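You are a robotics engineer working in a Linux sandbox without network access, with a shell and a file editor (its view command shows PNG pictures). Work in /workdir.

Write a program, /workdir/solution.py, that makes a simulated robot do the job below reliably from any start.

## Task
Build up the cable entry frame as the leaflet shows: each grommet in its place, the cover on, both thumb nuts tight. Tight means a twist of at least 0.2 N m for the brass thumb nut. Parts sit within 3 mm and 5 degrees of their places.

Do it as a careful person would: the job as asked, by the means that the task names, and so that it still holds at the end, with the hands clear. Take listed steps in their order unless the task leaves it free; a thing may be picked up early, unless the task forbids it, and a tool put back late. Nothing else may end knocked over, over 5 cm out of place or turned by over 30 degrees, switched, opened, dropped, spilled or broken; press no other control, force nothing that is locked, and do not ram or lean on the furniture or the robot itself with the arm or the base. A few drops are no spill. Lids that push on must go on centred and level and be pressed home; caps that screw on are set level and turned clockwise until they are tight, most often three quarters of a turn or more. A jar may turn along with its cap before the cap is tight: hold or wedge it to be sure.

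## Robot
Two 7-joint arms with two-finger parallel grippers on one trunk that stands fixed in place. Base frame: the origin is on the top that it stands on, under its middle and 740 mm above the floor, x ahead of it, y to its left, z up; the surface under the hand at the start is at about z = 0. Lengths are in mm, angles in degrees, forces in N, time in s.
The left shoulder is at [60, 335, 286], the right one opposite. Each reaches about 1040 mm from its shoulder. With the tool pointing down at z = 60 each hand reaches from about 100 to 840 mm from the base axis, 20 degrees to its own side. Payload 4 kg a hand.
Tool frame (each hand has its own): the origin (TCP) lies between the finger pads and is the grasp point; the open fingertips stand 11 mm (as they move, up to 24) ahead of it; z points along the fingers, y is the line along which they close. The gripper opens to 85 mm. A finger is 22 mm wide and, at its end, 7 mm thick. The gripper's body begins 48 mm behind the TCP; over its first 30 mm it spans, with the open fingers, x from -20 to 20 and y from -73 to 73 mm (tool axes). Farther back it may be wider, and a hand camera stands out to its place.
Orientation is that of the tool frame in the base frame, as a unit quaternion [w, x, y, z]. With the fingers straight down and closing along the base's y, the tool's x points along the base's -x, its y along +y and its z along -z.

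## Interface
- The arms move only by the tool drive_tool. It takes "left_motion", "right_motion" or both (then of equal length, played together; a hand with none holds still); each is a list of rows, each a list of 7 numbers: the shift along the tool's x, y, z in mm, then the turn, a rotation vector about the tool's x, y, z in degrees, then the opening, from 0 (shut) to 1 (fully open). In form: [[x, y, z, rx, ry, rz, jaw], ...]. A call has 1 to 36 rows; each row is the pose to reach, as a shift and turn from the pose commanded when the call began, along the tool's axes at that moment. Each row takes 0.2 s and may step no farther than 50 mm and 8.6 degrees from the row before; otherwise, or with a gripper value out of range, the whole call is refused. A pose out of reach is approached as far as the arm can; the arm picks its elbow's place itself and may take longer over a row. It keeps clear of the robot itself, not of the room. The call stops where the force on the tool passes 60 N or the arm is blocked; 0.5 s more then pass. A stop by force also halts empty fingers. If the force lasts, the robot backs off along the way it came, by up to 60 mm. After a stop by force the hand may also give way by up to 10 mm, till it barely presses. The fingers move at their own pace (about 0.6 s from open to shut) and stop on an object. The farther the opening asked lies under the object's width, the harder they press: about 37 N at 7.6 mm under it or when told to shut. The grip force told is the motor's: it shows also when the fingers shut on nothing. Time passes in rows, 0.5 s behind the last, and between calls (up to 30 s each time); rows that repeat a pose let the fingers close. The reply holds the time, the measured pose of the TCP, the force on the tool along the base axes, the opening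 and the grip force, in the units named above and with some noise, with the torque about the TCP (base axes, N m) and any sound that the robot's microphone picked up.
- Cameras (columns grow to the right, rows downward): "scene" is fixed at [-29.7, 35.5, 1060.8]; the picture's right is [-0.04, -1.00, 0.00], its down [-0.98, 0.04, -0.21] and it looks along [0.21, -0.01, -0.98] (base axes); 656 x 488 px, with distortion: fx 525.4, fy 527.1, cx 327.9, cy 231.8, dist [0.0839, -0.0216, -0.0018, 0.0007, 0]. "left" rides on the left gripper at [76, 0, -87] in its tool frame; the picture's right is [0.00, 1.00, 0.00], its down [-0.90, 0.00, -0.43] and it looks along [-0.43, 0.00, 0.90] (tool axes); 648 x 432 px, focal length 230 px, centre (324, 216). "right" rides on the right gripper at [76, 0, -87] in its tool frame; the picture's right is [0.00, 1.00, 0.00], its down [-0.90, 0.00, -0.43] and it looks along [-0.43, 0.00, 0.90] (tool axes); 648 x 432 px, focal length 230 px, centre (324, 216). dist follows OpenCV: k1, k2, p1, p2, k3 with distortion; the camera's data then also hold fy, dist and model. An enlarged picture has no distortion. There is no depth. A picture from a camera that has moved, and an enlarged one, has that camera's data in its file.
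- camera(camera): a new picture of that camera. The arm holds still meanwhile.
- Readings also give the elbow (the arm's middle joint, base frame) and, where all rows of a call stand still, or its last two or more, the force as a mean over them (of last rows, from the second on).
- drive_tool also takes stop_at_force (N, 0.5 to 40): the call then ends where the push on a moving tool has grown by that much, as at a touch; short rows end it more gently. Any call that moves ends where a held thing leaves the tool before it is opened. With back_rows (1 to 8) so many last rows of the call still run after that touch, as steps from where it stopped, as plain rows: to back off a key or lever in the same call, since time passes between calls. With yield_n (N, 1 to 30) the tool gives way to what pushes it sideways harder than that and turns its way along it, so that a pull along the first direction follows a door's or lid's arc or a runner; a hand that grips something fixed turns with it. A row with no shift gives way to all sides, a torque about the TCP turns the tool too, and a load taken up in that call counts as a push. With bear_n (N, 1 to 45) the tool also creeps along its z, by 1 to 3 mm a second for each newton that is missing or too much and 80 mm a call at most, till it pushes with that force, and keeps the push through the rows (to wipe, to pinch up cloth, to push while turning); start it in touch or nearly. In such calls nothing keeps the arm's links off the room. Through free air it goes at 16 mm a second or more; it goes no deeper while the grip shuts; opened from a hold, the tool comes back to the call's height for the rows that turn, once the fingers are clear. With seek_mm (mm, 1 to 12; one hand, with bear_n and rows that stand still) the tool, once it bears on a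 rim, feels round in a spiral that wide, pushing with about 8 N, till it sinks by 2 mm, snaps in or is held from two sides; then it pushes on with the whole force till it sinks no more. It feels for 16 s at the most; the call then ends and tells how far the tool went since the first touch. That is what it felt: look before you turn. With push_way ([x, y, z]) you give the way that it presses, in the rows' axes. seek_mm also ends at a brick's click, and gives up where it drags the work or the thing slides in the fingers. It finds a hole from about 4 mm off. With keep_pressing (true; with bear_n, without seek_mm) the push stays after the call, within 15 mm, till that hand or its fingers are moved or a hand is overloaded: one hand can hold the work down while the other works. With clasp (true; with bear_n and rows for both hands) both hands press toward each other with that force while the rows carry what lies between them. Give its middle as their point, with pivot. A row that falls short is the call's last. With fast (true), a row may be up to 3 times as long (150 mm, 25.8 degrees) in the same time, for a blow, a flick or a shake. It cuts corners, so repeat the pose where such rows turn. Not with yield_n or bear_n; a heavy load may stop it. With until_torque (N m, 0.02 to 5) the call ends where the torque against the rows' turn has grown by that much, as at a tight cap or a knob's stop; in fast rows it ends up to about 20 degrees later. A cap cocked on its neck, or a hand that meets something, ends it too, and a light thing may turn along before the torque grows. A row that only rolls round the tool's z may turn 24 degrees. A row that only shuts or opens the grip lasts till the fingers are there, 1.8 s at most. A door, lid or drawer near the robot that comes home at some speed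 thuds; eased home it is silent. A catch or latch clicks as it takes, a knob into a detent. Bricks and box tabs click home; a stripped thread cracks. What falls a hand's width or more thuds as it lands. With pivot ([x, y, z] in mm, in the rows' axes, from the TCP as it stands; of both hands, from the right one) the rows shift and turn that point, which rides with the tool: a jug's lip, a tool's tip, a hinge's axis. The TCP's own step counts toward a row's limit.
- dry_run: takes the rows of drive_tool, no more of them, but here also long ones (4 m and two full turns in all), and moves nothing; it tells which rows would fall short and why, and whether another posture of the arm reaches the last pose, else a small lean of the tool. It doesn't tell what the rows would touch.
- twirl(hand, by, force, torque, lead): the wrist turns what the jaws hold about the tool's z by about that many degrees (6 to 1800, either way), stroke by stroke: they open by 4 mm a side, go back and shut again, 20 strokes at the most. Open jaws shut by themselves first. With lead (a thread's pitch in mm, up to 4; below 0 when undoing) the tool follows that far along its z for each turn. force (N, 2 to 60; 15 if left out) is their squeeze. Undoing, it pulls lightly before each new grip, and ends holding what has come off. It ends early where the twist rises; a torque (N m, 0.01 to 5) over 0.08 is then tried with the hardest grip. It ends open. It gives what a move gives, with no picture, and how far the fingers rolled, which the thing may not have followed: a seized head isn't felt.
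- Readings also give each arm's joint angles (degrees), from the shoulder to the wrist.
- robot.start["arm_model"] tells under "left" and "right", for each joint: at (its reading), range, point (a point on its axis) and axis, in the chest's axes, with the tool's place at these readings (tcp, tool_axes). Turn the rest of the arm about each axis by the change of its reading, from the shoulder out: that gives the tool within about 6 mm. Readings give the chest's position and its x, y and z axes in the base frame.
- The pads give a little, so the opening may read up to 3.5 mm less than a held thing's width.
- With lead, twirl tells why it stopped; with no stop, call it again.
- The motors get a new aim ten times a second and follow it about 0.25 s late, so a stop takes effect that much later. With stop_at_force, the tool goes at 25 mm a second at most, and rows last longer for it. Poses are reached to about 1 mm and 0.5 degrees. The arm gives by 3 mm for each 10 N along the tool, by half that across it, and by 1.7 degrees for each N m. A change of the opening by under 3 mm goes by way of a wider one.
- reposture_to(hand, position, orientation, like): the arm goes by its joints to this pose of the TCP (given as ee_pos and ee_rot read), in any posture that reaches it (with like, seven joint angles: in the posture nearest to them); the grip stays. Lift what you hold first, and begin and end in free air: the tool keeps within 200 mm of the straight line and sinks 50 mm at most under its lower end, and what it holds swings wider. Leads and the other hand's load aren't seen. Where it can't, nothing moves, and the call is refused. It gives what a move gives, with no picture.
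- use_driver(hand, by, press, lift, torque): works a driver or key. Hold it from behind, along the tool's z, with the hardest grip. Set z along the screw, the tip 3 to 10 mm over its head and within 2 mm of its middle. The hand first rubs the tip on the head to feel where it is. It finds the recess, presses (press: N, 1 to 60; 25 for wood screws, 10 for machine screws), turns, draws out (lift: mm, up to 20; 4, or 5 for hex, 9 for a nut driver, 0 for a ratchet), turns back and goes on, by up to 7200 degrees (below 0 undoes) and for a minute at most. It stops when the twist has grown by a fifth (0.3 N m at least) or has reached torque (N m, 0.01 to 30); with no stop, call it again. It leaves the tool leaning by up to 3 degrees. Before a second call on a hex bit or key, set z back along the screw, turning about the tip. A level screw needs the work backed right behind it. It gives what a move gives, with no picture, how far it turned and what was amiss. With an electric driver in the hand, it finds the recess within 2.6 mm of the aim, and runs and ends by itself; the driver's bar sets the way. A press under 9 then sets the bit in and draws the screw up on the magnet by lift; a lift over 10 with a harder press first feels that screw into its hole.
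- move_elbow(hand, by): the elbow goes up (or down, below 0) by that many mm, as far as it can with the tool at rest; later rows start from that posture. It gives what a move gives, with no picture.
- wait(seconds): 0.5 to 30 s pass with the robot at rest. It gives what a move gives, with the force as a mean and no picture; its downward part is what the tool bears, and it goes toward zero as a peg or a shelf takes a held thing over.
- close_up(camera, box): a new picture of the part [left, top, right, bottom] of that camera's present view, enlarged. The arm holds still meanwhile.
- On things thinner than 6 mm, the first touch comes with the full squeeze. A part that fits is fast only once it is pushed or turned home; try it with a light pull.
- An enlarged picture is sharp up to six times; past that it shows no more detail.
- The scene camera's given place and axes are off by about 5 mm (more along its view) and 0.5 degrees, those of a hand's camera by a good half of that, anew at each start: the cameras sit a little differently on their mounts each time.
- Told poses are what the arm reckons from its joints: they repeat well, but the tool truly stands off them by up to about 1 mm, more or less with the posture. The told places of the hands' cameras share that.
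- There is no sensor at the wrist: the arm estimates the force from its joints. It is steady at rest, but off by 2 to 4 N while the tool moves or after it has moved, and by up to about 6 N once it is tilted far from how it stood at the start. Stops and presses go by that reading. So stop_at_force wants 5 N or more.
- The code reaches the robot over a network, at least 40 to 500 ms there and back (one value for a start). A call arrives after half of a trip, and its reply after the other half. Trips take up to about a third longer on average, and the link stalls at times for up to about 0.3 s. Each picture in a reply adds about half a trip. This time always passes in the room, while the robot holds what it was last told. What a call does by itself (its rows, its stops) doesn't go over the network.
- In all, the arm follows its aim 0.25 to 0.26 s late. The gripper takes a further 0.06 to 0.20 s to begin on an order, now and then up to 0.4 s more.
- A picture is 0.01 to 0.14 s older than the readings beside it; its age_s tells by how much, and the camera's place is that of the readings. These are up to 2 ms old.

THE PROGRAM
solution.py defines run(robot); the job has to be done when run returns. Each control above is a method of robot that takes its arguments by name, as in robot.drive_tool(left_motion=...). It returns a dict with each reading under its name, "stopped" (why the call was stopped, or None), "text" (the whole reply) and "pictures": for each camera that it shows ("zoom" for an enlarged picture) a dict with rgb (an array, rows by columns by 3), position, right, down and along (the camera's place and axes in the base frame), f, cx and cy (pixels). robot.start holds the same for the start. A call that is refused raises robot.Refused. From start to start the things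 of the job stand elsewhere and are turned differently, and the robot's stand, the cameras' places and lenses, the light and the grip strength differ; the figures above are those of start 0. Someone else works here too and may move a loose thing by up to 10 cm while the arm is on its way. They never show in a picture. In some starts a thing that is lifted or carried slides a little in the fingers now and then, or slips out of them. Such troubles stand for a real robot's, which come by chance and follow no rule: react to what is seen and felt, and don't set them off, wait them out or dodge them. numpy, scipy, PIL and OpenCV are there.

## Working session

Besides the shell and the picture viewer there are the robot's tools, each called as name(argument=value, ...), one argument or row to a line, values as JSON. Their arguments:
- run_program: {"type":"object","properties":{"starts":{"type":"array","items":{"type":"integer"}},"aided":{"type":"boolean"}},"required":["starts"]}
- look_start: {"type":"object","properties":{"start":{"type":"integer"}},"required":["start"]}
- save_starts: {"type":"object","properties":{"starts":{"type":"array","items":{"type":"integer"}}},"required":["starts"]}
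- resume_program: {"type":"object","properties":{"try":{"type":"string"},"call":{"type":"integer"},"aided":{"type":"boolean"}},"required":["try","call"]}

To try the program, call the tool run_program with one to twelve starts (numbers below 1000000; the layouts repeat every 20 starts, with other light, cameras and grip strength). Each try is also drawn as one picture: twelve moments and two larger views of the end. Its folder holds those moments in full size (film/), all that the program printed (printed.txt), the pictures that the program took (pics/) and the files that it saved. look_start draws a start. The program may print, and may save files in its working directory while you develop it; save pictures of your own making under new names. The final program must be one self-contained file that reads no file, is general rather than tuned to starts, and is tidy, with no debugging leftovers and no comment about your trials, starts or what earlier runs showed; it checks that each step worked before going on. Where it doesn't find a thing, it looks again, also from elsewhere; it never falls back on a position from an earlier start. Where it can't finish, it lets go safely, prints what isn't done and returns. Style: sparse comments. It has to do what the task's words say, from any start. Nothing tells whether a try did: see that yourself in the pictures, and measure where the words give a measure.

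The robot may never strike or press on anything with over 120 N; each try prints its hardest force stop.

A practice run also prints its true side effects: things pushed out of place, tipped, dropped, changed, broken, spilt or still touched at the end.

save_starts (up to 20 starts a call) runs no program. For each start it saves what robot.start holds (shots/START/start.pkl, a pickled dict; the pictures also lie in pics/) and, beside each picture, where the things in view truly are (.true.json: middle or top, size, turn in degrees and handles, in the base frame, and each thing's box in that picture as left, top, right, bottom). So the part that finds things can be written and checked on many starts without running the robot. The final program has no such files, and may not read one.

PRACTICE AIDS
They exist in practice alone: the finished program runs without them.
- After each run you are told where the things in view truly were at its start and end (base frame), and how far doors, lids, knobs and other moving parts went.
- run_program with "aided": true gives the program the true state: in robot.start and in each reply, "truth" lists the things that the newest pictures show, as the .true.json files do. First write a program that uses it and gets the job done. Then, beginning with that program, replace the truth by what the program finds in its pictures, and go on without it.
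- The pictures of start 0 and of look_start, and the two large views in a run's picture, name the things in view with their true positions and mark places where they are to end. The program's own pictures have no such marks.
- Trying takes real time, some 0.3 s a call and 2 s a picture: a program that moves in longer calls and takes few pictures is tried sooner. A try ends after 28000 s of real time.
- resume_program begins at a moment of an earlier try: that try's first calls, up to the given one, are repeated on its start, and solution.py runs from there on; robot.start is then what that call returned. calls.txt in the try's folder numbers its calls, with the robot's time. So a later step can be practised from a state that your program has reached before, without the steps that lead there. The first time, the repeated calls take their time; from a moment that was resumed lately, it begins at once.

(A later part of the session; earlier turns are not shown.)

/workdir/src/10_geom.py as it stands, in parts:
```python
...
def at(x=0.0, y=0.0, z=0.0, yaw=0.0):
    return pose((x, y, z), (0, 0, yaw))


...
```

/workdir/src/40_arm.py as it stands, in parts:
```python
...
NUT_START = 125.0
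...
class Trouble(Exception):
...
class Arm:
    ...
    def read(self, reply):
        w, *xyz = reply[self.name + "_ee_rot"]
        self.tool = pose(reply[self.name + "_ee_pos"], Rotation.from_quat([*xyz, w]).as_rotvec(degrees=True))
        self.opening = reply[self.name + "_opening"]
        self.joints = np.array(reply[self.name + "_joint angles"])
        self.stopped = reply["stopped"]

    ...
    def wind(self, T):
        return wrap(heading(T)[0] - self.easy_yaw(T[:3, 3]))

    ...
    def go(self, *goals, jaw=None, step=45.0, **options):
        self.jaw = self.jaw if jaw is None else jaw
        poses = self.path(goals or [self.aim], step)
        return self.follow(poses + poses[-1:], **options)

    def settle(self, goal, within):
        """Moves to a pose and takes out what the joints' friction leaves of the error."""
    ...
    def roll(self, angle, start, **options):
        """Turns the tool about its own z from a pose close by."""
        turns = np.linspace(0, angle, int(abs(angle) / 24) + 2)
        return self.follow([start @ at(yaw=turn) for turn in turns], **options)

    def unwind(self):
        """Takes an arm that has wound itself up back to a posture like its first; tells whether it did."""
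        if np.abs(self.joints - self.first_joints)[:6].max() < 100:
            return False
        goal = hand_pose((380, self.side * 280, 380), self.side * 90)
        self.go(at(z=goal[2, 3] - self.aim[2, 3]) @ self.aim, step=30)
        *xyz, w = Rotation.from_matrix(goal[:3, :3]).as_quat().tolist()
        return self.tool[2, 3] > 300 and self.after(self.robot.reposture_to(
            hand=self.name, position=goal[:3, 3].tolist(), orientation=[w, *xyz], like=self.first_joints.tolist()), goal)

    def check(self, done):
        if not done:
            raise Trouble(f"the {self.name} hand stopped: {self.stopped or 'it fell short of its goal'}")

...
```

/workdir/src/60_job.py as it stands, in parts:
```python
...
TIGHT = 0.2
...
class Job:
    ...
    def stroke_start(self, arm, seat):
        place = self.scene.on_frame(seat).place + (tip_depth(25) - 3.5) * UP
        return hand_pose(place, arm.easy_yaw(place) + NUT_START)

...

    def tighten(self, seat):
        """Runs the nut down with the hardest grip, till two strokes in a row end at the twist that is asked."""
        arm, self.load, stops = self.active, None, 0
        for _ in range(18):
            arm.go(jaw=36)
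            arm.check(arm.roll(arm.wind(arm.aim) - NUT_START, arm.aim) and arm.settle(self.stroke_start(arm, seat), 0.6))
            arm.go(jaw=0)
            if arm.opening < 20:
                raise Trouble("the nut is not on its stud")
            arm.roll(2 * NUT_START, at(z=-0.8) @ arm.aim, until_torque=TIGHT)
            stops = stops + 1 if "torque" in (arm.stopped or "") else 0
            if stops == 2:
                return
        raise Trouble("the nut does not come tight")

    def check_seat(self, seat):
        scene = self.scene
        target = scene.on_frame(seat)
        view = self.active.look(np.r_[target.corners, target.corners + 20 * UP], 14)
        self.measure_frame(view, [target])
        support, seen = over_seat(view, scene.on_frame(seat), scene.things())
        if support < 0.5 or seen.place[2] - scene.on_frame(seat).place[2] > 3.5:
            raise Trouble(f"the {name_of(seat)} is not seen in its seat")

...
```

```bash
cd /workdir && cat src/00_head.py src/10_geom.py src/20_parts.py
```

```text
"""Builds up the cable entry frame as its leaflet shows.

Lengths are in mm, angles in degrees; a pose is a 4 x 4 matrix in the base frame.
"""
import heapq
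import itertools
from collections import Counter
from dataclasses import dataclass
from functools import lru_cache

import cv2
import numpy as np
from scipy import ndimage
from scipy.spatial.transform import Rotation


# ---------------------------------------------------------------- poses and shapes

UP = np.array([0.0, 0.0, 1.0])


def pose(shift=(0, 0, 0), turn=(0, 0, 0)):
    T = np.eye(4)
    T[:3, :3] = Rotation.from_rotvec(np.asarray(turn, float), degrees=True).as_matrix()
    T[:3, 3] = shift
    return T


def at(x=0.0, y=0.0, z=0.0, yaw=0.0):
    return pose((x, y, z), (0, 0, yaw))


def inv(T):
    return np.linalg.inv(T)


def apply(T, points):
    return np.asarray(points, float) @ T[:3, :3].T + T[:3, 3]


def turn_of(T):
    return Rotation.from_matrix(T[:3, :3]).as_rotvec(degrees=True)


def yaw_of(T):
    return np.degrees(np.arctan2(T[1, 0], T[0, 0]))


def tilt_of(T):
    return np.degrees(np.arccos(min(1.0, abs(T[2, 2]))))


def norm(v):
    return np.linalg.norm(v, axis=-1)


def unit(v):
    return v / np.maximum(norm(v), 1e-9)[..., None]


def wrap(angle, period=360.0):
    return (angle + period / 2) % period - period / 2


class Solid:
    """A convex body through level rings of corners, lowest ring first."""

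    def __init__(self, rings):
        v = np.asarray(rings, float)
        nxt = np.roll(v, -1, axis=1)
        sides = unit(np.cross(nxt[:-1] - v[:-1] + nxt[1:] - v[1:], v[1:] - v[:-1]))
        cap = np.tile([0.0, 0.0, 1.0], (1, v.shape[1], 1))
        below, above = np.concatenate([-cap, sides]), np.concatenate([sides, cap])
        level = np.stack([v, nxt, below, above], axis=2)
        upright = np.stack([v[:-1], v[1:], sides, np.roll(sides, 1, axis=1)], axis=2)
        self.edges = np.concatenate([level.reshape(-1, 4, 3), upright.reshape(-1, 4, 3)])
        self.corners = v.reshape(-1, 3)
        normals = np.concatenate([sides.reshape(-1, 3), [[0, 0, -1], [0, 0, 1]]])
        self.normals = np.unique(normals.round(6), axis=0)
        self.offsets = (self.corners @ self.normals.T).max(axis=0)


def loft(*levels):
    """Levels are (z, x0, x1, y0, y1)."""
    rings = []
    for z, *span in sorted(levels):
        (x0, x1), (y0, y1) = sorted(span[:2]), sorted(span[2:])
        rings.append([(x0, y0, z), (x1, y0, z), (x1, y1, z), (x0, y1, z)])
    return Solid(rings)


def box(x0, x1, y0, y1, z0, z1):
    return loft((z0, x0, x1, y0, y1), (z1, x0, x1, y0, y1))


def lathe(x, *levels, sides=24):
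    """Levels are (z, radius)."""
    a = np.arange(sides) * 2 * np.pi / sides
    return Solid([np.c_[x + r * np.cos(a), r * np.sin(a), np.full(sides, z)] for z, r in levels])


class Shape:
    """Convex solids with points along their edges.

    Marks are drawn lines (ends, face normal); plain solids have no edges to look for.
    """

    def __init__(self, solids, marks=(), step=1.5, plain=()):
        bodies = [*solids, *plain]
        self.corners, self.normals, self.offsets = (np.concatenate([getattr(s, key) for s in bodies])
                                                    for key in ("corners", "normals", "offsets"))
        self.first = np.cumsum([0] + [len(s.offsets) for s in bodies[:-1]])
        self.low, self.high = self.corners.min(axis=0), self.corners.max(axis=0)
        drawn = np.reshape([(a, b, n, n) for a, b, n in marks], (-1, 4, 3))
        edges = np.concatenate([s.edges for s in solids] + [drawn])
        counts = np.maximum(1, np.round(norm(edges[:, 1] - edges[:, 0]) / step)).astype(int)
        index = np.repeat(np.arange(len(counts)), counts)
        share = np.concatenate([(np.arange(n) + 0.5) / n for n in counts])
        a, b, n1, n2 = edges[index].transpose(1, 0, 2)
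        self.points, self.tangents, self.faces = a + (b - a) * share[:, None], unit(b - a), (n1, n2)
        is_mark = index >= len(counts) - len(drawn)
        self.crease = ((n1 * n2).sum(axis=1) < 0.88) | is_mark
        beside = [self.distance(self.points + 0.1 * d) < 0 for d in (n1 - n2, n2 - n1, n1 + n2)]
        self.real = is_mark | ~(beside[0] | beside[1]) | (beside[2] & (beside[0] != beside[1]))
        self.skin = np.concatenate([self.corners, self.points[::max(1, round(4 / step))]])

    def distance(self, points):
        return np.maximum.reduceat(points @ self.normals.T - self.offsets, self.first, axis=-1).min(axis=-1)

    def gap(self, points, most):
        """The least distance of the points from the shape, if it is under most."""
        near = points[((points > self.low - most) & (points < self.high + most)).all(axis=1)]
        return self.distance(near).min(initial=most)

    def hides(self, eye, points, skin=0.05):
        start = self.normals @ eye - self.offsets + skin
        rate = (points - eye) @ self.normals.T
        t = -start / np.where(np.abs(rate) < 1e-9, 1e-9, rate)
        enter = np.maximum.reduceat(np.where(rate <= -1e-9, t, 0), self.first, axis=1)
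        leave = np.minimum.reduceat(np.where(rate > -1e-9, t, 1), self.first, axis=1)
        return (np.maximum(enter, 0) < np.minimum(leave, 1)).any(axis=1)

    def seen_from(self, eye):
        front = [((eye - self.points) * n).sum(axis=1) > 0 for n in self.faces]
        i = np.flatnonzero(self.real & ((front[0] != front[1]) | (front[0] & self.crease)))
        return i[~self.hides(eye, self.points[i])]


@dataclass(eq=False)
class Thing:
    shape: Shape
    pose: np.ndarray
    kind: str = ""
    support: float = 1.0

    @property
    def place(self):
        return self.pose[:3, 3]

    @property
    def corners(self):
        return apply(self.pose, self.shape.corners)

    def to(self, T):
        return Thing(self.shape, T, self.kind, self.support)

    def hides(self, eye, points):
        back = inv(self.pose)
        return self.shape.hides(apply(back, eye), apply(back, points), -1.0)

    def gap(self, other, most=30.0):
        T = inv(self.pose) @ other.pose
        corners = apply(T, other.shape.corners)
        if (corners.min(axis=0) > self.shape.high + most).any() or (corners.max(axis=0) < self.shape.low - most).any():
            return most
        most = self.shape.gap(apply(T, other.shape.skin), most)
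        return other.shape.gap(apply(inv(T), self.shape.skin), max(most, 0.0)) if most > 0 else most


def circle(centre, radius, axis, sides=16):
    axis = np.asarray(axis, float)
    u = np.roll(np.abs(axis), 1)
    a = np.arange(sides + 1) * 2 * np.pi / sides
    p = np.asarray(centre) + radius * (np.outer(np.cos(a), u) + np.outer(np.sin(a), np.cross(axis, u)))
    return [(p[k], p[k + 1], axis) for k in range(sides)]


# ---------------------------------------------------------------- what the things look like

PITCH, ROW, FLOOR, POST_TOP, STUD_X, STUD_TOP = 26.0, 23.0, 32.0, 78.5, 75.0, 98.8


def frame_shape():
    """The frame in its fixture: x along it, the orange mark at -x on the -y face."""
    def rib(x0, x1, cut0, cut1):
        return loft((FLOOR, x0, x1, -4, 4), (POST_TOP - 3, x0, x1, -4, 4),
                    (POST_TOP, x0 + cut0, x1 - cut1, -2.2, 2.2))

    solids = [box(-85, 85, -10, 10, 20, FLOOR), rib(-65.5, -63, 0, 1.25), rib(63, 65.5, 1.25, 0)]
    solids += [rib(k * PITCH - 2, k * PITCH + 2, 1.25, 1.25) for k in (-1.5, -0.5, 0.5, 1.5)]
    fixture = [box(-114, 114, -34, 34, 0, 7), box(-85, 85, -9.9, 9.9, 7, 20)]
    for s in (-1, 1):
        solids.append(box(s * 65.5, s * 85, -10, 10, FLOOR, POST_TOP))
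        solids.append(lathe(s * STUD_X, (POST_TOP, 2.9), (STUD_TOP - 1, 2.9), (STUD_TOP, 2.1), sides=16))
        fixture.append(box(s * 85.1, s * 100, -15, 15, 7, 31))
    return Shape(solids, plain=fixture)


def grommet_shape():
    def block(x, y0, y1, cut):
        return loft(*[(z, -x + 1.2 * k, x - 1.2 * k, y0 + cut * k, y1 - cut * k)
                      for z, k in ((-11.5, 1), (-10.3, 0), (10.3, 0), (11.5, 1))])

    return Shape([block(12.55, 4.4, 10, 1.2), block(12.55, -10, -4.4, 1.2), block(10.7, -7, 7, 0)], step=1.0)


FRAME = frame_shape()
GROMMET = grommet_shape()
COVER = Shape([box(-85, 85, -10, 10, -6.5, 6.5)],
              [m for x in (-STUD_X, STUD_X) for s in (-1, 1) for m in circle((x, 0, s * 6.5), 3.5, (0, 0, s))])
NUT = Shape([lathe(0, (-2.5, 12.5), (7.5, 12.5), sides=36), lathe(0, (-7.5, 8.25), (-2.5, 8.25))],
            [m for s in (-1, 1) for m in circle((0, 0, s * 7.5), 3.25, (0, 0, s))], step=1.0)


TRAY = Shape([box(-85, 85, s * 67, s * 70, 0, 11) for s in (-1, 1)]
             + [box(s * 82, s * 85, -70, 70, 0, 11) for s in (-1, 1)], step=3.0, plain=[box(-82, 82, -67, 67, 0, 4)])
LEAFLET = Shape([loft((2, -210, 210, -95.5, 40), (265, -210, 210, 44.3, 48))], step=4.0,
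                plain=[loft((0, -208, 208, 0, 96.5), (262, -208, 208, 44.3, 48))])
SHEET = pose((0, -96.5, 0), (62, 0, 0))
ARM_BASE = Shape([lathe(0, (0, 50), (340, 50), sides=12)], step=8.0)
TRUNK = Shape([lathe(0, (0, 68), (50, 68), sides=12), lathe(0, (50, 55), (400, 55), sides=12)], step=8.0)
WALL = Shape([box(0, 100, -900, 900, 0, 700)], step=50.0)

RESTS = {GROMMET: [(pose(), 180), (pose(turn=(90, 0, 0)), 180), (pose(turn=(0, 90, 0)), 180)],
         NUT: [(pose(), 0), (pose(turn=(180, 0, 0)), 0), (pose(turn=(90, 0, 0)), 360)],
         COVER: [(pose(), 180), (pose(turn=(90, 0, 0)), 180)]}

# Hues are log red less log green, and log green less log blue: of grey against the bench, of colours against grey.
NEUTRAL = np.array([0.105, 0.1])
TINTS = {"red": (0.9, 0.06), "green": (-0.62, 0.43), "blue": (-0.33, -0.46), "nut": (0.2, 0.82)}

# The drawing of the finished frame on the sheet, and the tones of its inks against the paper.
DRAWN_CELLS = np.array([(-68.6 + 20.1 * c, 60.8 + 18 * r - 2.55 * c, 0) for r in range(2) for c in range(5)])
DRAWN_MARK = (-86.0, 64.0, 0)
INKS = {"grey": (-0.76, -0.74, -0.72), "black": (-1.25, -1.23, -1.19), "blue": (-1.24, -1.06, -0.67),
        "red": (-0.57, -1.21, -1.2), "green": (-1.23, -0.82, -1.09), "mark": (-0.45, -0.91, -1.15)}


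def tip_depth(opening):
    """How far the fingertips stand ahead of the TCP."""
    return np.sqrt(57.2 ** 2 - (opening / 2 - 5.45) ** 2) - 32.85


def pad_solids(opening):
    tip = tip_depth(opening)
    levels = [(tip - 37.35, 10.9)] + [(tip - 4.9 + 4.9 * np.sin(a), 6 + 4.9 * np.cos(a))
                                      for a in np.linspace(0, np.pi / 2, 5)]
    return [loft(*[(z, -x, x, s * (opening / 2 + 0.1), s * (opening / 2 + 6.7)) for z, x in levels])
            for s in (-1, 1)]


def pads_shape(opening):
    tip, y = tip_depth(opening), opening / 2 + 1.6
    seams = [((10.9, s * y, tip - 37.35), (10.9, s * y, tip - 4.9), (1, 0, 0)) for s in (-1, 1)]
    backs = [box(-7.5, 7.5, s * (y + 5.2), s * (y + 12), tip - 45, tip - 7) for s in (-1, 1)]
    return Shape(pad_solids(opening), seams, step=1.0, plain=backs)


@lru_cache(None)
def hand_shape(opening):
    tip, y = tip_depth(opening), opening / 2
    solids = pad_solids(opening)
    for s in (-1, 1):
        solids.append(box(-8, 8, s * (y + 6), s * (y + 14), tip - 40, tip - 7))
        solids.append(loft((tip - 37.5, -13, 13, s * (y + 1), s * (y + 16)),
                           (tip - 49, -17, 17, s * (y + 0.5), s * (y + 35)), (-90, -20, 20, s * 5, s * 72)))
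    solids += [box(-20, 20, -25, 25, -90, -50), lathe(0, (-200, 39), (-85, 39), sides=12),
               lathe(0, (-360, 52), (-200, 48), sides=12), box(-56, -30, -22, 22, -126, -82),
               box(38, 82, -50, 50, -185, -140)]
    return Shape(solids, step=6.0)


LENS = Shape([box(38, 100, -20, 20, -130, -82)], step=6.0)
```

```bash
cd /workdir && cat src/30_fit.py src/35_find.py
```

```text
# ---------------------------------------------------------------- fitting shapes to pictures

class View:
    """A picture from a hand's camera, with the tool's pose and opening at that time."""

    def __init__(self, picture, tool, mount, opening):
        self.rgb = picture["rgb"]
        self.f = picture["f"]
        self.centre = np.array([picture["cx"], picture["cy"]]) - 0.5
        self.tool, self.mount, self.opening = tool, mount, opening
        self.tone = cv2.GaussianBlur(np.log(self.rgb.astype(np.float32) + 25), (0, 0), 0.8)

    @property
    def camera(self):
        return self.tool @ self.mount

    def pixels(self, local):
        return self.centre + self.f * local[..., :2] / np.maximum(local[..., 2:], 1.0)

    def project(self, points):
        return self.pixels(apply(inv(self.camera), points))

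    def inside(self, uv, margin=2):
        size = np.array(self.rgb.shape[1::-1])
        return ((uv >= margin) & (uv <= size - 1 - margin)).all(axis=-1)

    def on_level(self, uv, z):
        uv = np.asarray(uv, float)
        ray = np.concatenate([(uv - self.centre) / self.f, np.ones(uv.shape[:-1] + (1,))], axis=-1)
        ray, eye = ray @ self.camera[:3, :3].T, self.camera[:3, 3]
        return eye + ray * ((z - eye[2]) / np.minimum(ray[..., 2], -1e-6))[..., None]

    def free(self, points, screens=()):
        """Which of these points are in the picture and hidden by none of the screens."""
        ok = self.inside(self.project(points))
        for thing in screens:
            ok[ok] = ~thing.hides(self.camera[:3, 3], points[ok])
        return ok

    def screens(self, things, points, margin=12.0):
        """Those of the things, and the hand, that may hide something near the points."""
        uv = self.project(points)
        edge = margin * self.f / norm(points - self.camera[:3, 3]).min()
        boxes = [(t, self.project(t.corners)) for t in [*things, self.hand()]]
        return [t for t, box in boxes
                if (box.max(axis=0) > uv.min(axis=0) - edge).all() and (box.min(axis=0) < uv.max(axis=0) + edge).all()]

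    def hand(self):
        return Thing(hand_shape(round(self.opening * 2) / 2), self.tool)


def sample(image, uv):
    flat = np.asarray(uv, np.float32).reshape(-1, 2)
    rows = np.concatenate([flat, np.zeros((-len(flat) % 512, 2), np.float32)]).reshape(-1, 512, 2)
    got = cv2.remap(image, rows, None, cv2.INTER_LINEAR, borderMode=cv2.BORDER_REPLICATE)
    return got.reshape((-1,) + image.shape[2:])[:len(flat)].reshape(np.shape(uv)[:-1] + image.shape[2:])


def outline(view, shape, local, screens):
    """The edge points of a shape, posed in the camera's frame, that the picture shows."""
    i = shape.seen_from(inv(local)[:3, 3])
    i = i[view.free(apply(view.camera @ local, shape.points[i]), screens)]
    p = apply(local, shape.points[i])
    uv = view.pixels(p)
    along = view.pixels(p + 0.1 * shape.tangents[i] @ local[:3, :3].T) - uv
    size = norm(along) / 0.1 * p[:, 2] / view.f
    keep = size > 0.2
    along = unit(along[keep])
    return i[keep], uv[keep], along[:, ::-1] * [-1, 1], np.minimum(size[keep], 1), view.f / p[keep, 2]


def nearest_edges(view, uv, normals, reach):
    """Offset (px) and strength of the picture's edge that best continues each model edge."""
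    steps = np.arange(-np.ceil(reach) - 2, np.ceil(reach) + 3)
    line = uv[:, None] + steps[:, None] * normals[:, None]
    along = (normals[:, ::-1] * [1, -1])[:, None]
    tone = np.mean([sample(view.tone, line + k * along) for k in (-3, -1.5, 0, 1.5, 3)], axis=0)
    slope = norm(tone[:, 2:] - tone[:, :-2]) / 2
    left, mid, right = slope[:, :-2], slope[:, 1:-1], slope[:, 2:]
    merit = np.sqrt(mid) * (mid >= left) * (mid >= right) * np.exp(-1.5 * (steps[2:-2] / reach) ** 2)
    best = np.arange(len(uv)), merit.argmax(axis=1)
    bend = np.minimum(left[best] - 2 * mid[best] + right[best], -1e-9)
    offset = steps[2:-2][best[1]] + np.clip((left[best] - right[best]) / (2 * bend), -0.5, 0.5)
    return offset, mid[best] * (merit[best] > 0)


def fit(terms, spread, reaches=(3, 2, 1.2, 0.7, 0.5, 0.4)):
    """Finds the numbers x, each about 0 +- spread, that lay model edges on the pictures' edges.

    terms(x) lists (view, shape, its pose in the camera's frame, screens).
    Returns x and the share of the model's edges that the pictures bear out.
    """
    spread = np.asarray(spread, float)
    x, support = np.zeros(len(spread)), 0.0
    for reach in reaches:
        found = []
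        for view, shape, local, screens in terms(x):
            i, uv, normals, size, scale = outline(view, shape, local, screens)
            if len(i) == 0:
                found.append((shape.points[i], uv, normals, size, size, size + 1))
                continue
            offset, strength = nearest_edges(view, uv, normals, max(2.0, reach * np.median(scale)))
            trust = np.clip((strength - 0.012) / 0.03, 0, 1)
            found.append((shape.points[i], uv + offset[:, None] * normals, normals, size, trust, scale))
        size, trust, scale = (np.concatenate([f[k] for f in found]) for k in (3, 4, 5))
        if len(size) < 8:
            return x, 0.0

        def misfit(y):
            return np.concatenate([((view.pixels(apply(local, f[0])) - f[1]) * f[2]).sum(axis=1)
                                   for (view, _, local, _), f in zip(terms(y), found)]) / scale

        error = misfit(x)
        slopes = np.stack([(misfit(x + 0.01 * e) - error) / 0.01 for e in np.eye(len(x))], axis=1)
        width, step = np.maximum(0.35 * reach, 0.6 / scale), np.zeros(len(x))
        for _ in range(5):
            weight = size * trust / (1 + ((error + slopes @ step) / width) ** 2) ** 2 / (3 * width) ** 2
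            step = -np.linalg.solve(slopes.T @ (slopes * weight[:, None]) + np.diag(spread ** -2),
                                    slopes.T @ (weight * error) + x / spread ** 2)
        x = x + step
        close = np.abs(error + slopes @ step) < np.maximum(0.3, 1.0 / scale)
        support = (size * np.minimum(1, 3 * trust) * close).sum() / size.sum()
    return x, support


@lru_cache(4)
def edge_maps(view, slack):
    """For eight directions, how strong an edge lies within slack px of each pixel."""
    dx, dy = (cv2.Sobel(view.tone, cv2.CV_32F, *d, scale=0.125) for d in ((1, 0), (0, 1)))
    xx, yy, xy = (dx * dx).sum(axis=2), (dy * dy).sum(axis=2), (dx * dy).sum(axis=2)
    direction = np.arctan2(2 * xy, xx - yy) / 2
    size = np.sqrt(xx + yy)
    floor = 1.5 * np.median(size)
    strength = np.maximum(size - floor, 0) / (size + floor + 0.02)
    disc = cv2.getStructuringElement(cv2.MORPH_ELLIPSE, (2 * int(slack) + 1,) * 2)
    maps = [cv2.dilate((strength * np.cos(direction - k * np.pi / 8) ** 12).astype(np.float32), disc)
            for k in range(8)]
    return np.stack([cv2.GaussianBlur(m, (0, 0), max(0.5, slack / 2)) for m in maps])


def search(view, shape, poses, shifts, slack, screens=(), keep=3):
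    """The best of the poses, each tried at all shifts; slack is in mm."""
    back = inv(view.camera)
    maps = edge_maps(view, round(2 * slack * view.f / max(40, (back @ poses[0])[2, 3])) / 2)
    limit = np.array(view.rgb.shape[1::-1]) - 1
    ranked = []
    for T in poses:
        i, _, normals, size, _ = outline(view, shape, back @ T, screens)
        if len(i) < 20:
            continue
        few = slice(None, None, len(i) // 200 + 1)
        bins = np.round(np.arctan2(normals[few, 1], normals[few, 0]) * 8 / np.pi).astype(int) % 8
        uv = view.pixels(apply(back @ T, shape.points[i[few]]) + (shifts @ back[:3, :3].T)[:, None])
        uv = np.clip(np.round(uv), 0, limit).astype(int)
        score = maps[bins, uv[..., 1], uv[..., 0]] @ size[few] / size[few].sum()
        ranked.append((score.max(), pose(shifts[score.argmax()]) @ T))
    return [T for _, T in sorted(ranked, key=lambda r: -r[0])[:keep]]


def grid(x, y, z=0.0, step=1.0):
    axes = [np.arange(-int(r / step), int(r / step) + 1) * step for r in (x, y, z)]
    return np.stack(np.meshgrid(*axes), axis=-1).reshape(-1, 3).astype(float)


def refine(views, shape, T, spread, screens=(), reaches=(2, 1.2, 0.7, 0.5, 0.4), axes=np.eye(4)):
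    """Fits a shape near pose T; spread is that of its shift and turn along the axes."""
    def moved(x):
        return pose(T[:3, 3] + axes[:3, :3] @ x[:3], axes[:3, :3] @ x[3:]) @ pose(-T[:3, 3]) @ T

    shown = [(v, inv(v.camera), v.screens(screens, apply(T, shape.corners))) for v in views]
    x, support = fit(lambda x: [(v, shape, back @ moved(x), near) for v, back, near in shown], spread, reaches)
    return support, Thing(shape, moved(x))


def best_of(found):
    return max(found, key=lambda f: f[0], default=(0.0, None))


def find_mount(views):
    """Where the camera truly sits on the hand, from pictures of the finger pads."""
    view, pads = views[0], [pads_shape(v.opening) for v in views]
    found = []
    for depth in range(-9, 10, 3):
        start = view.tool @ pose(depth * view.mount[:3, 2])
        across = grid(9, 9, step=0.75) @ view.camera[:3, :3].T
        for T in search(view, pads[0], [start], across, 0.6):
            rough = inv(T) @ view.camera
            x, support = fit(lambda x: [(v, s, inv(rough @ pose(x[:3], x[3:])), ()) for v, s in zip(views, pads)],
                             (3, 3, 3, 0.3, 0.3, 0.3), (1.5, 1, 0.6, 0.4, 0.3, 0.3))
            found.append((support, rough @ pose(x[:3], x[3:])))
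    return best_of(found)



# ---------------------------------------------------------------- finding things on the bench

CORNER, SPAN = np.array([-60.0, -740.0]), (840, 1480)


def from_above(view, image, z, step):
    """A picture laid on the level z, with columns along x and rows along y, and what of it is seen."""
    lens = np.array([[view.f, 0, view.centre[0]], [0, view.f, view.centre[1]], [0, 0, 1]])
    level = np.array([[step, 0, CORNER[0]], [0, step, CORNER[1]], [0, 0, z], [0, 0, 1]])
    warp = dict(M=lens @ inv(view.camera)[:3] @ level, dsize=tuple(s // step for s in SPAN),
                flags=cv2.INTER_LINEAR | cv2.WARP_INVERSE_MAP)
    seen = cv2.warpPerspective(np.ones(image.shape[:2], np.uint8), **warp)
    return cv2.warpPerspective(image, borderMode=cv2.BORDER_REPLICATE, **warp), cv2.erode(seen, np.ones((5, 5))) > 0


def cells_of(mask):
    """The places of the marked cells in a map of 2 mm cells."""
    return CORNER + 2 * np.argwhere(mask)[:, ::-1]


def edge_field(views, z):
    """The edges on the level z, as the cosine and sine of their doubled direction."""
    total, count = 0, 0
    for view in views:
        tone, seen = from_above(view, view.tone, z, 1)
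        dx, dy = (cv2.Sobel(tone, cv2.CV_32F, *d, scale=0.125) for d in ((1, 0), (0, 1)))
        doubled = np.dstack([(dy * dy - dx * dx).sum(axis=2), -2 * (dx * dy).sum(axis=2)])
        size = np.sqrt(norm(doubled))
        floor = 1.5 * np.median(size[seen])
        total += unit(doubled) * (seen * np.maximum(size - floor, 0) / (size + floor + 0.02))[..., None]
        count += seen
    field = cv2.GaussianBlur((total / np.maximum(count, 1)[..., None]).astype(np.float32), (0, 0), 1.3)
    return cv2.split(field[::2, ::2])


def rectangle(length, width):
    corners = np.array([(-1, -1), (1, -1), (1, 1), (-1, 1)]) * (length / 2, width / 2)
    return [(a, b, 1) for a, b in zip(corners, np.roll(corners, -1, axis=0))]


def match_lines(field, lines, yaws, count):
    """The poses on the bench at which the lines (ends, weight) lie best on edges."""
    size = int(max(norm(np.array(line[:2])).max() for line in lines) / 2) + 2
    best, which = np.zeros_like(field[0]), np.zeros_like(field[0])
    for yaw in yaws:
        kernel = np.zeros((2, 2 * size + 1, 2 * size + 1), np.float32)
        for *ends, weight in lines:
            a, b = ends @ at(yaw=yaw)[:2, :2].T
            cells = np.round(np.linspace(a, b, int(2 * norm(b - a))) / 2).astype(int) + size
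            doubled = 2 * np.arctan2(*(b - a)[::-1])
            for part, value in zip(kernel, (np.cos(doubled), np.sin(doubled))):
                np.add.at(part, (cells[:, 1], cells[:, 0]), weight * value)
        score = sum(cv2.filter2D(f, -1, k, borderType=cv2.BORDER_CONSTANT) for f, k in zip(field, kernel))
        which[score > best] = yaw
        best = np.maximum(best, score)
    peak = (best == ndimage.maximum_filter(best, 15)) & (best > 0)
    return [at(x, y, 0, yaw) for x, y, yaw in np.c_[cells_of(peak), which[peak]][np.argsort(-best[peak])[:count]]]


def spots(view):
    """Places where something of a part's size stands out from all that lies round it."""
    rgb, seen = from_above(view, cv2.GaussianBlur(view.rgb, (0, 0), 1.2), 12, 2)
    tone = np.log(cv2.medianBlur(rgb, 5).astype(np.float32) + 25)
    steps = [np.round([13 * np.cos(a), 13 * np.sin(a)]).astype(int) for a in np.arange(16) * np.pi / 8]
    unlike = np.sort([norm(np.roll(tone, s, (0, 1)) - tone) for s in steps], axis=0)[2:5].mean(axis=0)
    score = cv2.GaussianBlur(np.minimum(unlike, 0.3), (0, 0), 3.5) * cv2.erode(seen.astype(np.uint8), np.ones((9, 9)))
    while score.max() > 0.19:
        cell = cv2.minMaxLoc(score)[3]
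        cv2.circle(score, cell, 9, 0, -1)
        yield np.r_[CORNER + 2 * np.array(cell), 12]


def hue(tone):
    return tone[..., :2] - tone[..., 1:]


def bench_tone(view):
    """The bench is the bluest large area of a wide picture, and the measure for all colours."""
    tone = view.tone[4::8, 4::8].reshape(-1, 3)
    blueness = -hue(tone).max(axis=1)
    alike = blueness > np.percentile(blueness, 85)
    for _ in range(3):
        alike = norm(hue(tone) - np.median(hue(tone[alike]), axis=0)) < 0.06
    return np.median(tone[alike], axis=0)


def bare_bench(views):
    """A map in 2 mm cells of where the pictures show the bench's own top."""
    votes = 0
    for view in views:
        tone, seen = from_above(view, cv2.GaussianBlur(view.tone, (0, 0), 1.5) - bench_tone(view), 0, 2)
        votes += seen * np.where((norm(hue(tone)) < 0.08) & (tone.mean(axis=2) > -0.6), 1.1, -1)
    labels, _ = ndimage.label(ndimage.binary_opening(ndimage.binary_closing(votes > 0), iterations=2))
    sizes = np.bincount(labels.ravel())
    return (labels > 0) & (sizes[labels] > 0.1 * sizes[1:].max(initial=0))


def resting(shape, turn):
    """The height of a shape's middle when it lies on a level in this orientation."""
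    return -(shape.corners @ turn[2, :3]).min()


def kind_of(view, part):
    """A part's kind by its shape and the colour of its top, or None if they do not agree."""
    square = grid(7, 7, step=1.5)
    top = part.place + square + resting(part.shape, part.pose) * UP
    tones = sample(view.tone, view.project(top)) - bench_tone(view)
    tone = np.median(tones, axis=0)
    tint, light = hue(tone) - NEUTRAL, tone.mean()
    if part.shape is COVER:
        return "cover" if light > 0.15 and view.free(top).all() else None
    # Glare takes the colour out of brass, but leaves the nut's hole dark.
    glare = part.shape is NUT and light > 0.15 and tones[norm(square) < 2.3].mean(axis=1).min() < light - 0.8
    for kind, full in TINTS.items():
        share = tint @ full / np.dot(full, full)
        if (kind == "nut") == (part.shape is NUT) and norm(tint - share * np.array(full)) < 0.09 + 0.12 * share:
            if share > 0.5 or glare:
                return kind
    if part.shape is GROMMET and norm(tint) < 0.06:
        return "grey" if light > -0.22 else "black"
    return None


def floor_under(spot, things, most=16):
    """The height, up to most, of what stands on the bench at a spot."""
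    levels = np.c_[np.tile(spot[:2], (most, 1)), np.arange(most) + 0.5]
    inside = np.any([t.shape.distance(apply(inv(t.pose), levels)) < 0 for t in things], axis=0)
    return int(np.flatnonzero(inside).max(initial=-1)) + 1


def recognise(view, shape, spot, floor, screens, leans=(0,)):
    """The (support, thing) of this shape that best explains what lies near a spot of the picture."""
    uv, found = view.project(spot), []
    near = view.screens(screens, spot[None], 30 + norm(shape.high))
    grain = max(0.7, 1.6 * norm(spot - view.camera[:3, 3]) / view.f)
    tilts = [at(yaw=way) @ pose(turn=(lean, 0, 0)) @ at(yaw=-way)
             for lean in leans for way in range(0, 360 if lean else 1, 45)]
    for k, (turn, period) in enumerate(RESTS[shape]):
        turns = [tilt @ at(yaw=yaw) @ turn for tilt in tilts
                 for yaw in np.arange(0, period or 1, min(15, 300 / norm(shape.high)))]
        poses = [pose(view.on_level(uv, floor + resting(shape, T))) @ T for T in turns]
        for T in search(view, shape, poses, grid(15, 15, step=1.25 * grain), grain, near, len(leans) + (k == 0)):
            support, thing = refine([view], shape, T, (3, 3, 2, 4, 4, 8), near)
            sunk = max(0, floor - 2 - thing.corners[:, 2].min())
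            found.append((support - 0.1 * (k > 0) - 0.1 * sunk, thing))
    return best_of(found)


def in_hand(view, part):
    """The (support, thing) of a held part, which may have slid and turned between the pads."""
    turns = [pose(part.place, a * view.tool[:3, 1]) @ pose(-part.place) @ part.pose for a in range(-30, 31, 5)]
    starts = search(view, part.shape, turns, grid(12, 0, 12, 0.8) @ view.tool[:3, :3].T, 0.7, [view.hand()])
    return best_of(refine([view], part.shape, T, (2, 1, 2, 1.5, 3, 1.5), axes=view.tool) for T in [part.pose, *starts])


def find_large(views, shape, guesses, spread, screens=()):
    """The guessed poses, fitted to the pictures, as (support, thing) pairs."""
    for T in guesses:
        shown = np.array([v.inside(v.project(apply(T, shape.skin))) for v in views])
        if shown.any(axis=0).mean() > 0.4:
            showing = [v for v, points in zip(views, shown) if points.mean() > 0.15]
            yield refine(showing, shape, T, spread, screens, (5, 3, 2, 1.2, 0.8))


def distinct(found, least, apart):
    """The things with enough support, best first, without those that were found twice."""
    things = []
    for support, thing in sorted(found, key=lambda f: -f[0]):
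        if support > least and all(norm(thing.place - other.place) > apart for other in things):
            things.append(thing)
    return things


def find_frame(views, field):
    guesses = match_lines(field, rectangle(228, 68), range(-180, 0, 3), 4)
    return distinct(find_large(views, FRAME, guesses, (3, 3, 1, 0.3, 0.3, 3)), 0.55, 0)[:1]


def find_leaflet(views, far):
    lines = [(np.array([a, -96.5]), np.array([b, -96.5]), weight)
             for a, b, weight in ((-210, 210, 1), (-270, -214, -2), (214, 270, -2))]
    guesses = [T @ at(x) for T in match_lines(edge_field(views, 3), lines, range(-150, -30), 4) for x in (-7, 0, 7)]
    found = find_large(views, LEAFLET, [T for T in guesses if T[0, 3] < far - 40], (6, 6, 1, 0.3, 0.3, 2))
    return distinct(found, 0.45, 0)[:1]


def find_trays(views, field, screens):
    guesses = match_lines(field, rectangle(168, 138), range(0, 180, 3), 3)
    return distinct(find_large(views, TRAY, guesses, (3, 3, 0.5, 0.3, 0.3, 3), screens), 0.45, 120)[:2]


def find_covers(views, field, things):
    guesses = [at(z=floor_under(T[:3, 3], things) + resting(COVER, turn)) @ T @ turn
               for T in match_lines(field, rectangle(170, 20), range(0, 180, 3), 7) for turn, _ in RESTS[COVER]]
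    screens = [t for t in things if t.shape is not TRAY]
    found = [(support - 0.1 * (tilt_of(cover.pose) > 45), cover)
             for support, cover in find_large(views, COVER, guesses, (3, 3, 2, 2, 2, 3), screens)
             if all(t.gap(cover) > -2.5 for t in screens) and any(kind_of(view, cover) for view in views)]
    return [Thing(COVER, t.pose, "cover") for t in distinct(found, 0.65, 0)[:1]]


def find_parts(views, bench, things):
    """The grommets and nuts that lie on the bench, the surest first."""
    rim = cv2.convexHull(cells_of(bench).astype(np.float32))
    screens = [t for t in things if t.shape is not TRAY]
    found = []
    for view in views:
        for spot in spots(view):
            if cv2.pointPolygonTest(rim, tuple(spot[:2]), True) < 0 or not view.free(spot[None], screens)[0]:
                continue
            for shape in (GROMMET, NUT):
                support, part = recognise(view, shape, spot, floor_under(spot, things), screens)
                if part and all(t.gap(part) > -3.5 for t in things):
                    part.kind, part.support = kind_of(view, part), support
                    found += [(support, part)] if part.kind else []
    return distinct(found, 0.42, 18)


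def over_seat(view, seat, things):
    """The (support, thing) of a part that stands in line with its seat, at any height."""
    rises = np.outer(np.arange(-2, 50, 0.5), UP)
    starts = [seat.pose, *search(view, seat.shape, [seat.pose], rises, 0.6, view.screens(things, seat.corners, 50))]
    return best_of(refine([view], seat.shape, T, (0.4, 0.4, 2, 0.7, 0.7, 0.3), things, (1.2, 0.7, 0.5)) for T in starts)


def find_strays(view, frame, seats, kinds, things):
    """The parts of these kinds that have fallen into the frame or onto it."""
    shapes = {seat.shape for seat in seats if seat.kind in kinds}
    found = [over_seat(view, seat, things) for seat in seats if seat.shape in shapes]
    for shape in shapes:
        for x in PITCH * (np.arange(-1, 2) if shape is COVER else np.arange(-3, 4)):
            top = floor_under(apply(frame.pose, (x, 7, 0)), things, int(STUD_TOP))
            for floor in {top, max(top, int(POST_TOP)), int(STUD_TOP) if shape is COVER else top}:
                support, part = recognise(view, shape, apply(frame.pose, (x, 0, floor + 8)), floor, things, (0, 15, 30))
                found += [(support - 0.08, part)] if part else []
    for _, part in found:
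        part.kind = kind_of(view, part)
    return distinct([f for f in found if f[1].kind in kinds], 0.55, 18)


def read_drawing(view, leaflet):
    """The colours in the drawing of the finished frame, by rows from the bottom and from the mark on."""
    def tones(points):
        return sample(view.tone, view.project(apply(leaflet.pose @ SHEET, points)))

    around = tones(DRAWN_CELLS.mean(axis=0) + grid(75, 50, step=2))
    paper = np.median(around[around.sum(axis=1) > np.percentile(around.sum(axis=1), 65)], axis=0)
    cells = tones(np.r_[DRAWN_CELLS, [DRAWN_MARK]][:, None] + grid(14, 14, step=1)[:, None, None] + grid(6, 6, step=2))
    unlike = np.stack([np.minimum(norm(cells - paper - ink), 0.5).mean(axis=2) for ink in INKS.values()], axis=2)
    choice = np.c_[unlike[:, :-1, :-1].argmin(axis=2), np.full(len(unlike), len(INKS) - 1)]
    left = np.take_along_axis(unlike, choice[..., None], axis=2)[..., 0]
    best = left.sum(axis=1).argmin()
    names = [list(INKS)[k] for k in choice[best, :-1]]
    return [names[:5], names[5:]] if left[best].max() < 0.33 else None


def shows_mark(view, frame):
    mark, plain = (np.median(sample(view.tone, view.project(apply(frame.pose, grid(3, 0, 3) + (x, -10, 44.5)))), axis=0)
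                   for x in (-STUD_X, STUD_X))
    return hue(mark - plain).sum() > 0.3
```

```bash
cd /workdir && cp -r src bak/src_017 && python - <<'E'
import re
p='src/40_arm.py'; s=open(p).read()
s=s.replace('''    def unwind(self):''','''    def resists(self, torque):
        """Whether what lies between the fingers stands up to a slow twist with the hardest grip."""
        self.read(self.robot.twirl(hand=self.name, by=24, force=60, torque=torque))
        self.aim, self.jaw = self.tool, self.opening
        return any(sign in (self.stopped or "") for sign in ("twist at the wrist rose", "turns too hard"))

    def unwind(self):''')
open(p,'w').write(s)
p='src/60_job.py'; s=open(p).read()
a=s.index('    def tighten(self, seat):'); b=s.index('    def check_seat')
s=s[:a]+'''    def tighten(self, seat):
        """Runs the nut down till it has twice both stopped a stroke and stood up to a slow twist."""
        arm, self.load, proofs = self.active, None, 0
        for _ in range(30):
            arm.go(jaw=36)
            arm.check(arm.roll(arm.wind(arm.aim) - NUT_START, arm.aim) and arm.settle(self.stroke_start(arm, seat), 0.6))
            arm.go(jaw=0)
            if arm.opening < 20:
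                raise Trouble("the nut is not on its stud")
            if not arm.roll(2 * NUT_START, at(z=-0.8) @ arm.aim, until_torque=TIGHT):
                proofs += arm.resists(1.1 * TIGHT)
            if proofs == 2:
                return
        raise Trouble("the nut does not come tight")

'''+s[b:]
open(p,'w').write(s)
E
cat dev/log.py | head -80; grep -n "finds no way" -B30 runs/017_start56/log.txt | cut -c1-220 | tail -50
```

```text
import pickle as _pk, time as _time, traceback as _tb
np.set_printoptions(precision=1, suppress=True, linewidth=250)
_LOG = open('log.txt', 'w'); _META = []; _J = {}
def _log(*a):
    print('%6.1f %5.0f' % (_J.get('t', 0), _time.process_time()), *a, file=_LOG, flush=True)
def _d(x):
    if isinstance(x, Thing): return f'<{x.kind} {x.place} yaw{yaw_of(x.pose):.1f} z{np.round(x.pose[2, :3], 2).tolist()} s{x.support:.2f}>'
    if isinstance(x, Grasp): return f'<grasp {x.arm.name} {_d(x.tool)} w{x.width:.0f} j{x.jaw:.0f} direct={x.direct}>'
    if isinstance(x, Arm): return x.name
    if isinstance(x, View): return f'view{x.number}'
    if isinstance(x, np.ndarray) and x.shape == (4, 4): return f'[{x[:3, 3]} h{heading(x)[0]:.1f} {heading(x)[1][:2]}]'
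    if isinstance(x, (tuple, list)): return '(' + ', '.join(map(_d, x)) + ')'
    if isinstance(x, float): return '%.2f' % x
    return str(x)[:80]
def _wrap(owner, name, before=False, after=None):
    f = getattr(owner, name) if owner else globals()[name]
    def g(*a, **k):
        if before: _log('>', name, _d(list(a[1:] if owner else a)))
        r = f(*a, **k)
        if after: _log('  =', name, after(r, *a))
        return r
    setattr(owner, name, g) if owner else globals().__setitem__(name, g)
def _read(self, reply, f=Arm.read):
    f(self, reply); self.reply = reply; _J['t'] = reply['time_s']
Arm.read = _read
def _look(self, *a, f=Arm.look, **k):
    v = f(self, *a, **k); v.number = len(_META)
    job = _J['job']
    _META.append(dict(png=cv2.imencode('.png', v.rgb)[1], f=v.f, cx=v.centre[0] + .5, cy=v.centre[1] + .5, tool=v.tool, mount=v.mount, opening=v.opening, arm=self.name,
                      load=None if job.load is None else (job.load.kind, job.load.pose), frame=job.scene.frame and job.scene.frame.pose, fitted=[(s.kind, s.pose) for s in job.scene.fitted]))
    _pk.dump(_META[-1], open(f'v{v.number:03d}.pk', 'wb')); _META[-1] = None
    _log('  look', v.number, self.name, 'f%.0f' % v.f)
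    return v
Arm.look = _look
_wrap(Arm, 'follow', after=lambda r, a, poses: f"{a.name} {len(poses)} {_d(a.tool)} err{a.tool[:3, 3] - poses[-1][:3, 3]} F{a.reply[a.name + '_force']} Tz{a.reply[a.name + '_torque'][2]} o{a.opening} g{a.reply[a.name + '_grasp_force']} q{np.round(a.joints).astype(int).tolist()} {'' if r else 'FAILED'} {(a.stopped or '')[:90]} {a.reply.get('sound', '')}")
def _reaches(self, goals, f=Arm.reaches):
    dry = self.robot.dry_run; texts = []
    class R:
        Refused = self.robot.Refused
        def dry_run(_, **k):
            try: r = dry(**k)
            except Exception as e: texts.append('REFUSED ' + str(e)); raise
            texts.append(r['text']); return r
    robot, self.robot = self.robot, R()
    try: r = f(self, goals)
    finally: self.robot = robot
    if not r: _log('  UNREACHED', self.name, _d(goals), texts)
    return r
Arm.reaches = _reaches
for _n in ('take', 'insert', 'put_down', 'tighten', 'survey', 'park', 'release', 'clear_hand', 'search_frame', 'reach_for_nut'): _wrap(Job, _n, True)
_wrap(Job, 'survey', after=lambda r, j: '\n      '.join(map(_d, [j.scene.frame, *j.scene.furniture, *j.scene.loose])))
_wrap(Job, 'choose', after=lambda r, *a: _d(r))
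_wrap(Job, 'plan', after=lambda r, *a: _d(r))
_wrap(Job, 'insert', after=lambda r, *a: r)
_wrap(Job, 'start_thread', after=lambda r, *a: r)
_wrap(Job, 'tighten', after=lambda r, *a: r)
_wrap(None, 'over_seat', after=lambda r, v, s, *a: '%.2f h %.2f %s' % (r[0], r[1].place[2] - s.place[2], _d(s)))
_wrap(None, 'find_strays', after=lambda r, *a: _d(r) + str(dict(a[3])))
def _unwind(self, f=Arm.unwind):
    q = self.joints; r = f(self)
    if q is not self.joints: _log('  UNWIND', self.name, q, '->', self.joints, r, _d(self.tool))
    return r
Arm.unwind = _unwind
_wrap(Job, 'look_again', after=lambda r, j, a, p: _d(p))
_wrap(Job, 'measure_load', after=lambda r, j, v: f'{j.load.place} lean {np.round(j.load.pose[:2, 2] * 57.3, 1)}')
_wrap(Job, 'measure_frame', after=lambda r, j, *a: _d(j.scene.frame))
_wrap(None, 'in_hand', after=lambda r, *a: '%.2f' % r[0])
_wrap(None, 'find_mount', after=lambda r, *a: '%.2f' % r[0])
_wrap(None, 'shows_mark', after=lambda r, *a: r)
def _refine(views, shape, *a, f=refine, **k):
    r = f(views, shape, *a, **k)
    if shape is FRAME and r[0] > 0.3: _log('    frame fit %.2f' % r[0], _d(r[1]))
    return r
refine = _refine
def _recognise(view, *a, f=recognise, **k):
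    r = f(view, *a, **k)
    if view.tool[2, 3] < 235 or r[0] > 0.5 and view.tool[2, 3] < 250: _log('    recognise', _d(r))
    return r
recognise = _recognise
```

```bash
cd /workdir && cat tmp/L; cat runs/017_start56/printed.txt | cut -c1-200; tail -30 runs/017_start56/log.txt | cut -c1-420
```

```text
#!/bin/sh
# usage: L run t0 t1 [a|s]
awk -v a=$2 -v b=$3 -v all=$4 '/^ +</{if(on&&all=="s")print;next} {on=($1>=a&&$1<=b)} on&&/UNREACHED/{n++; if(n<3){i=index($0,"would fall"); print $1,"UNREACHED",$4,substr($0,i+17,110)}; next} on{n=0} on&&!/frame fit|measure_frame/&&(all=="a"||!(/= follow/&&!/FAILED/)&&!/in_hand|= plan| look [0-9]/)' /workdir/runs/$1/log.txt | sed 's/  */ /g' | cut -c1-${W:-200}
The leaflet shows, from the mark on: bottom row grey blue black grey red - top row green red grey blue black
INJECT 320 wrong green
Looking again: injected slip
Looking again: there is no room to take: blue grommet
Looking again: the blue grommet does not go into its seat
INJECT 918 low cover
Looking again: injected slip
INJECT 1033 transit nut
Looking again: injected slip
Looking again: the right hand stopped: stopped in row 12 (right hand): the held thing left the tool; the commanded pose is now the measured one
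Looking again: the left hand stopped: stopped in row 1 (left hand): the held thing left the tool; the commanded pose is now the measured one
Done: all grommets are in place, the cover is on and both nuts are tight.
Traceback (most recent call last):
  File "solution.py", line 1623, in run
    next(job.frame_views(200)); job.park(job.active)
                                ~~~~~~~~^^^^^^^^^^^^
  File "solution.py", line 1550, in g
    r = f(*a, **k)
  File "solution.py", line 1138, in park
    raise Trouble(f"the {arm.name} hand finds no way to its rest")
<run_path>.Trouble: the right hand finds no way to its rest
1601.6   481   = follow right 2 [[210.1 -84.5 119.2] h15.3 [-0.1  0.2]] err[ 0.2  0.4 -0.3] F[1.3, -0.2, 1.2] Tz0.04 o36.4 g0.0 q[5, 46, -83, 129, 56, 60, 74]   
1603.2   481   = follow right 2 [[209.4 -85.  119.2] h15.4 [-0.1  0.2]] err[-0.6 -0.2 -0.2] F[1.8, -0.8, 3.2] Tz-0.03 o25.9 g30.7 q[5, 46, -83, 129, 56, 60, 74]   
1607.0   481   = follow right 12 [[209.6 -85.1 117.3] h-170.7 [-0.2 -0.4]] err[-0.1 -0.2 -1.2] F[-0.3, -1.0, 0.9] Tz-0.1 o25.2 g31.0 q[79, 17, 26, 132, -14, 34, -34] FAILED stopped in row 11 (right hand): the torque grew by the amount asked; the commanded pose is 
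1608.9   481   = follow right 2 [[210.5 -85.1 118.3] h-170.7 [-0.2 -0.4]] err[0.9 0.  1. ] F[1.8, 1.4, 0.4] Tz0.06 o36.4 g0.0 q[79, 16, 26, 132, -14, 34, -33]   
1612.4   481   = follow right 9 [[211.1 -84.2 117.8] h15.9 [0.9 0.3]] err[1.1 0.9 0.1] F[1.6, 0.2, 1.9] Tz0.0 o36.0 g0.2 q[4, 46, -83, 129, 56, 59, 75]   
1613.9   481   = follow right 2 [[210.  -85.2 119.8] h15.6 [-0. -0.]] err[ 0.1 -0.3  0.3] F[1.1, 2.6, -0.2] Tz-0.01 o36.4 g0.0 q[5, 46, -83, 129, 55, 59, 74]   
1615.7   481   = follow right 2 [[209.8 -85.  119.7] h15.5 [0.  0.1]] err[-0.1  0.   0.1] F[2.2, 2.5, 1.6] Tz-0.13 o25.5 g30.6 q[5, 46, -83, 129, 55, 59, 74]   
1617.4   481   = follow right 12 [[209.1 -84.7 117.3] h-9.8 [-0.   0.5]] err[-0.8  0.3 -1.6] F[0.9, 1.2, 0.6] Tz-0.22 o25.2 g30.4 q[9, 33, -67, 129, 43, 46, 64] FAILED stopped in row 4 (right hand): the torque grew by the amount asked; the commanded pose is  
1617.4   481   = tighten None
1617.4   481 > release (45.00)
1619.2   481   = follow right 2 [[209.8 -85.1 118.1] h-9.4 [-0.3  0.4]] err[ 0.7 -0.4  0.8] F[2.7, 0.8, -0.7] Tz-0.02 o33.9 g0.1 q[9, 33, -67, 129, 43, 46, 65]   
1620.8   481   = follow right 3 [[209.3 -85.1 163.1] h-9.4 [-0.2  0.4]] err[-0.1 -0.2  0.5] F[2.1, 1.0, 1.3] Tz0.08 o33.9 g0.2 q[1, 29, -76, 125, 35, 53, 72]   
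1620.8   481   look 122 right f974
1620.8   481     frame fit 0.97 < [210.2  -9.6   0.2] yaw-90.0 z[-0.0, 0.0, 1.0] s1.00>
1620.8   481   = measure_frame < [210.2  -9.6   0.2] yaw-90.0 z[-0.0, 0.0, 1.0] s1.00>
1620.8   481   = over_seat 0.95 h 0.12 <nut [209.9 -84.7  99.1] yaw-90.0 z[-0.0, 0.0, 1.0] s1.00>
1620.8   481 > clear_hand ()
1620.8   481 > release (65.00)
1623.4   481   = follow right 2 [[209.2 -85.1 163. ] h-9.4 [-0.3  0.4]] err[-0.1 -0.1  0.2] F[2.2, 1.0, 0.1] Tz0.08 o43.0 g0.1 q[1, 29, -76, 125, 35, 54, 72]   
1625.2   481   = follow right 4 [[209.4 -85.  228.4] h-9.4 [-0.2  0.4]] err[0.1 0.  0.5] F[1.7, -0.5, -1.3] Tz0.02 o43.0 g0.0 q[-9, 25, -88, 118, 27, 64, 79]   
1625.2   481 > park (right)
1630.3   481   = follow right 18 [[ 301.6 -520.   330.1] h-89.6 [-0.2  0. ]] err[1.6 0.  0.1] F[2.2, 0.3, 0.0] Tz-0.13 o85.0 g0.0 q[-96, 47, -116, 101, 42, 101, 70]   
1630.3   481 PRINT Done: all grommets are in place, the cover is on and both nuts are tight.
1630.3   481 > park (left)
1632.8   481   = follow left 4 [[300.3 520.1 329.5] h90.0 [-0.1  0.2]] err[ 0.3  0.1 -0.5] F[-1.5, 0.7, 0.6] Tz0.22 o85.0 g0.1 q[-148, -5, -101, 101, -5, 78, 138]   
1634.5   482   = follow right 3 [[ 301.5 -519.2  380.3] h-89.6 [-0.2  0. ]] err[0.9 0.8 0.3] F[0.2, 1.1, 0.8] Tz0.02 o85.0 g0.1 q[-98, 40, -115, 93, 37, 104, 77]   
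1641.7   482   UNWIND right [ -95.6   47.2 -116.   100.8   42.1  101.1   70. ] -> [15.8  1.1  7.5 92.  -0.3 86.8 81.7] True [[ 380.1 -280.   379.8] h-90.2 [-0.   0.2]]
1647.1   482   = follow right 19 [[164.9 -10.3 200. ] h0.1 [-0.1 -0.1]] err[-0.7 -0.4 -0.1] F[0.0, 0.4, 2.7] Tz0.11 o85.0 g0.0 q[49, 14, -27, 114, 8, 54, 100]   
1647.1   482   look 123 right f598
1647.1   482 > park (right)
```

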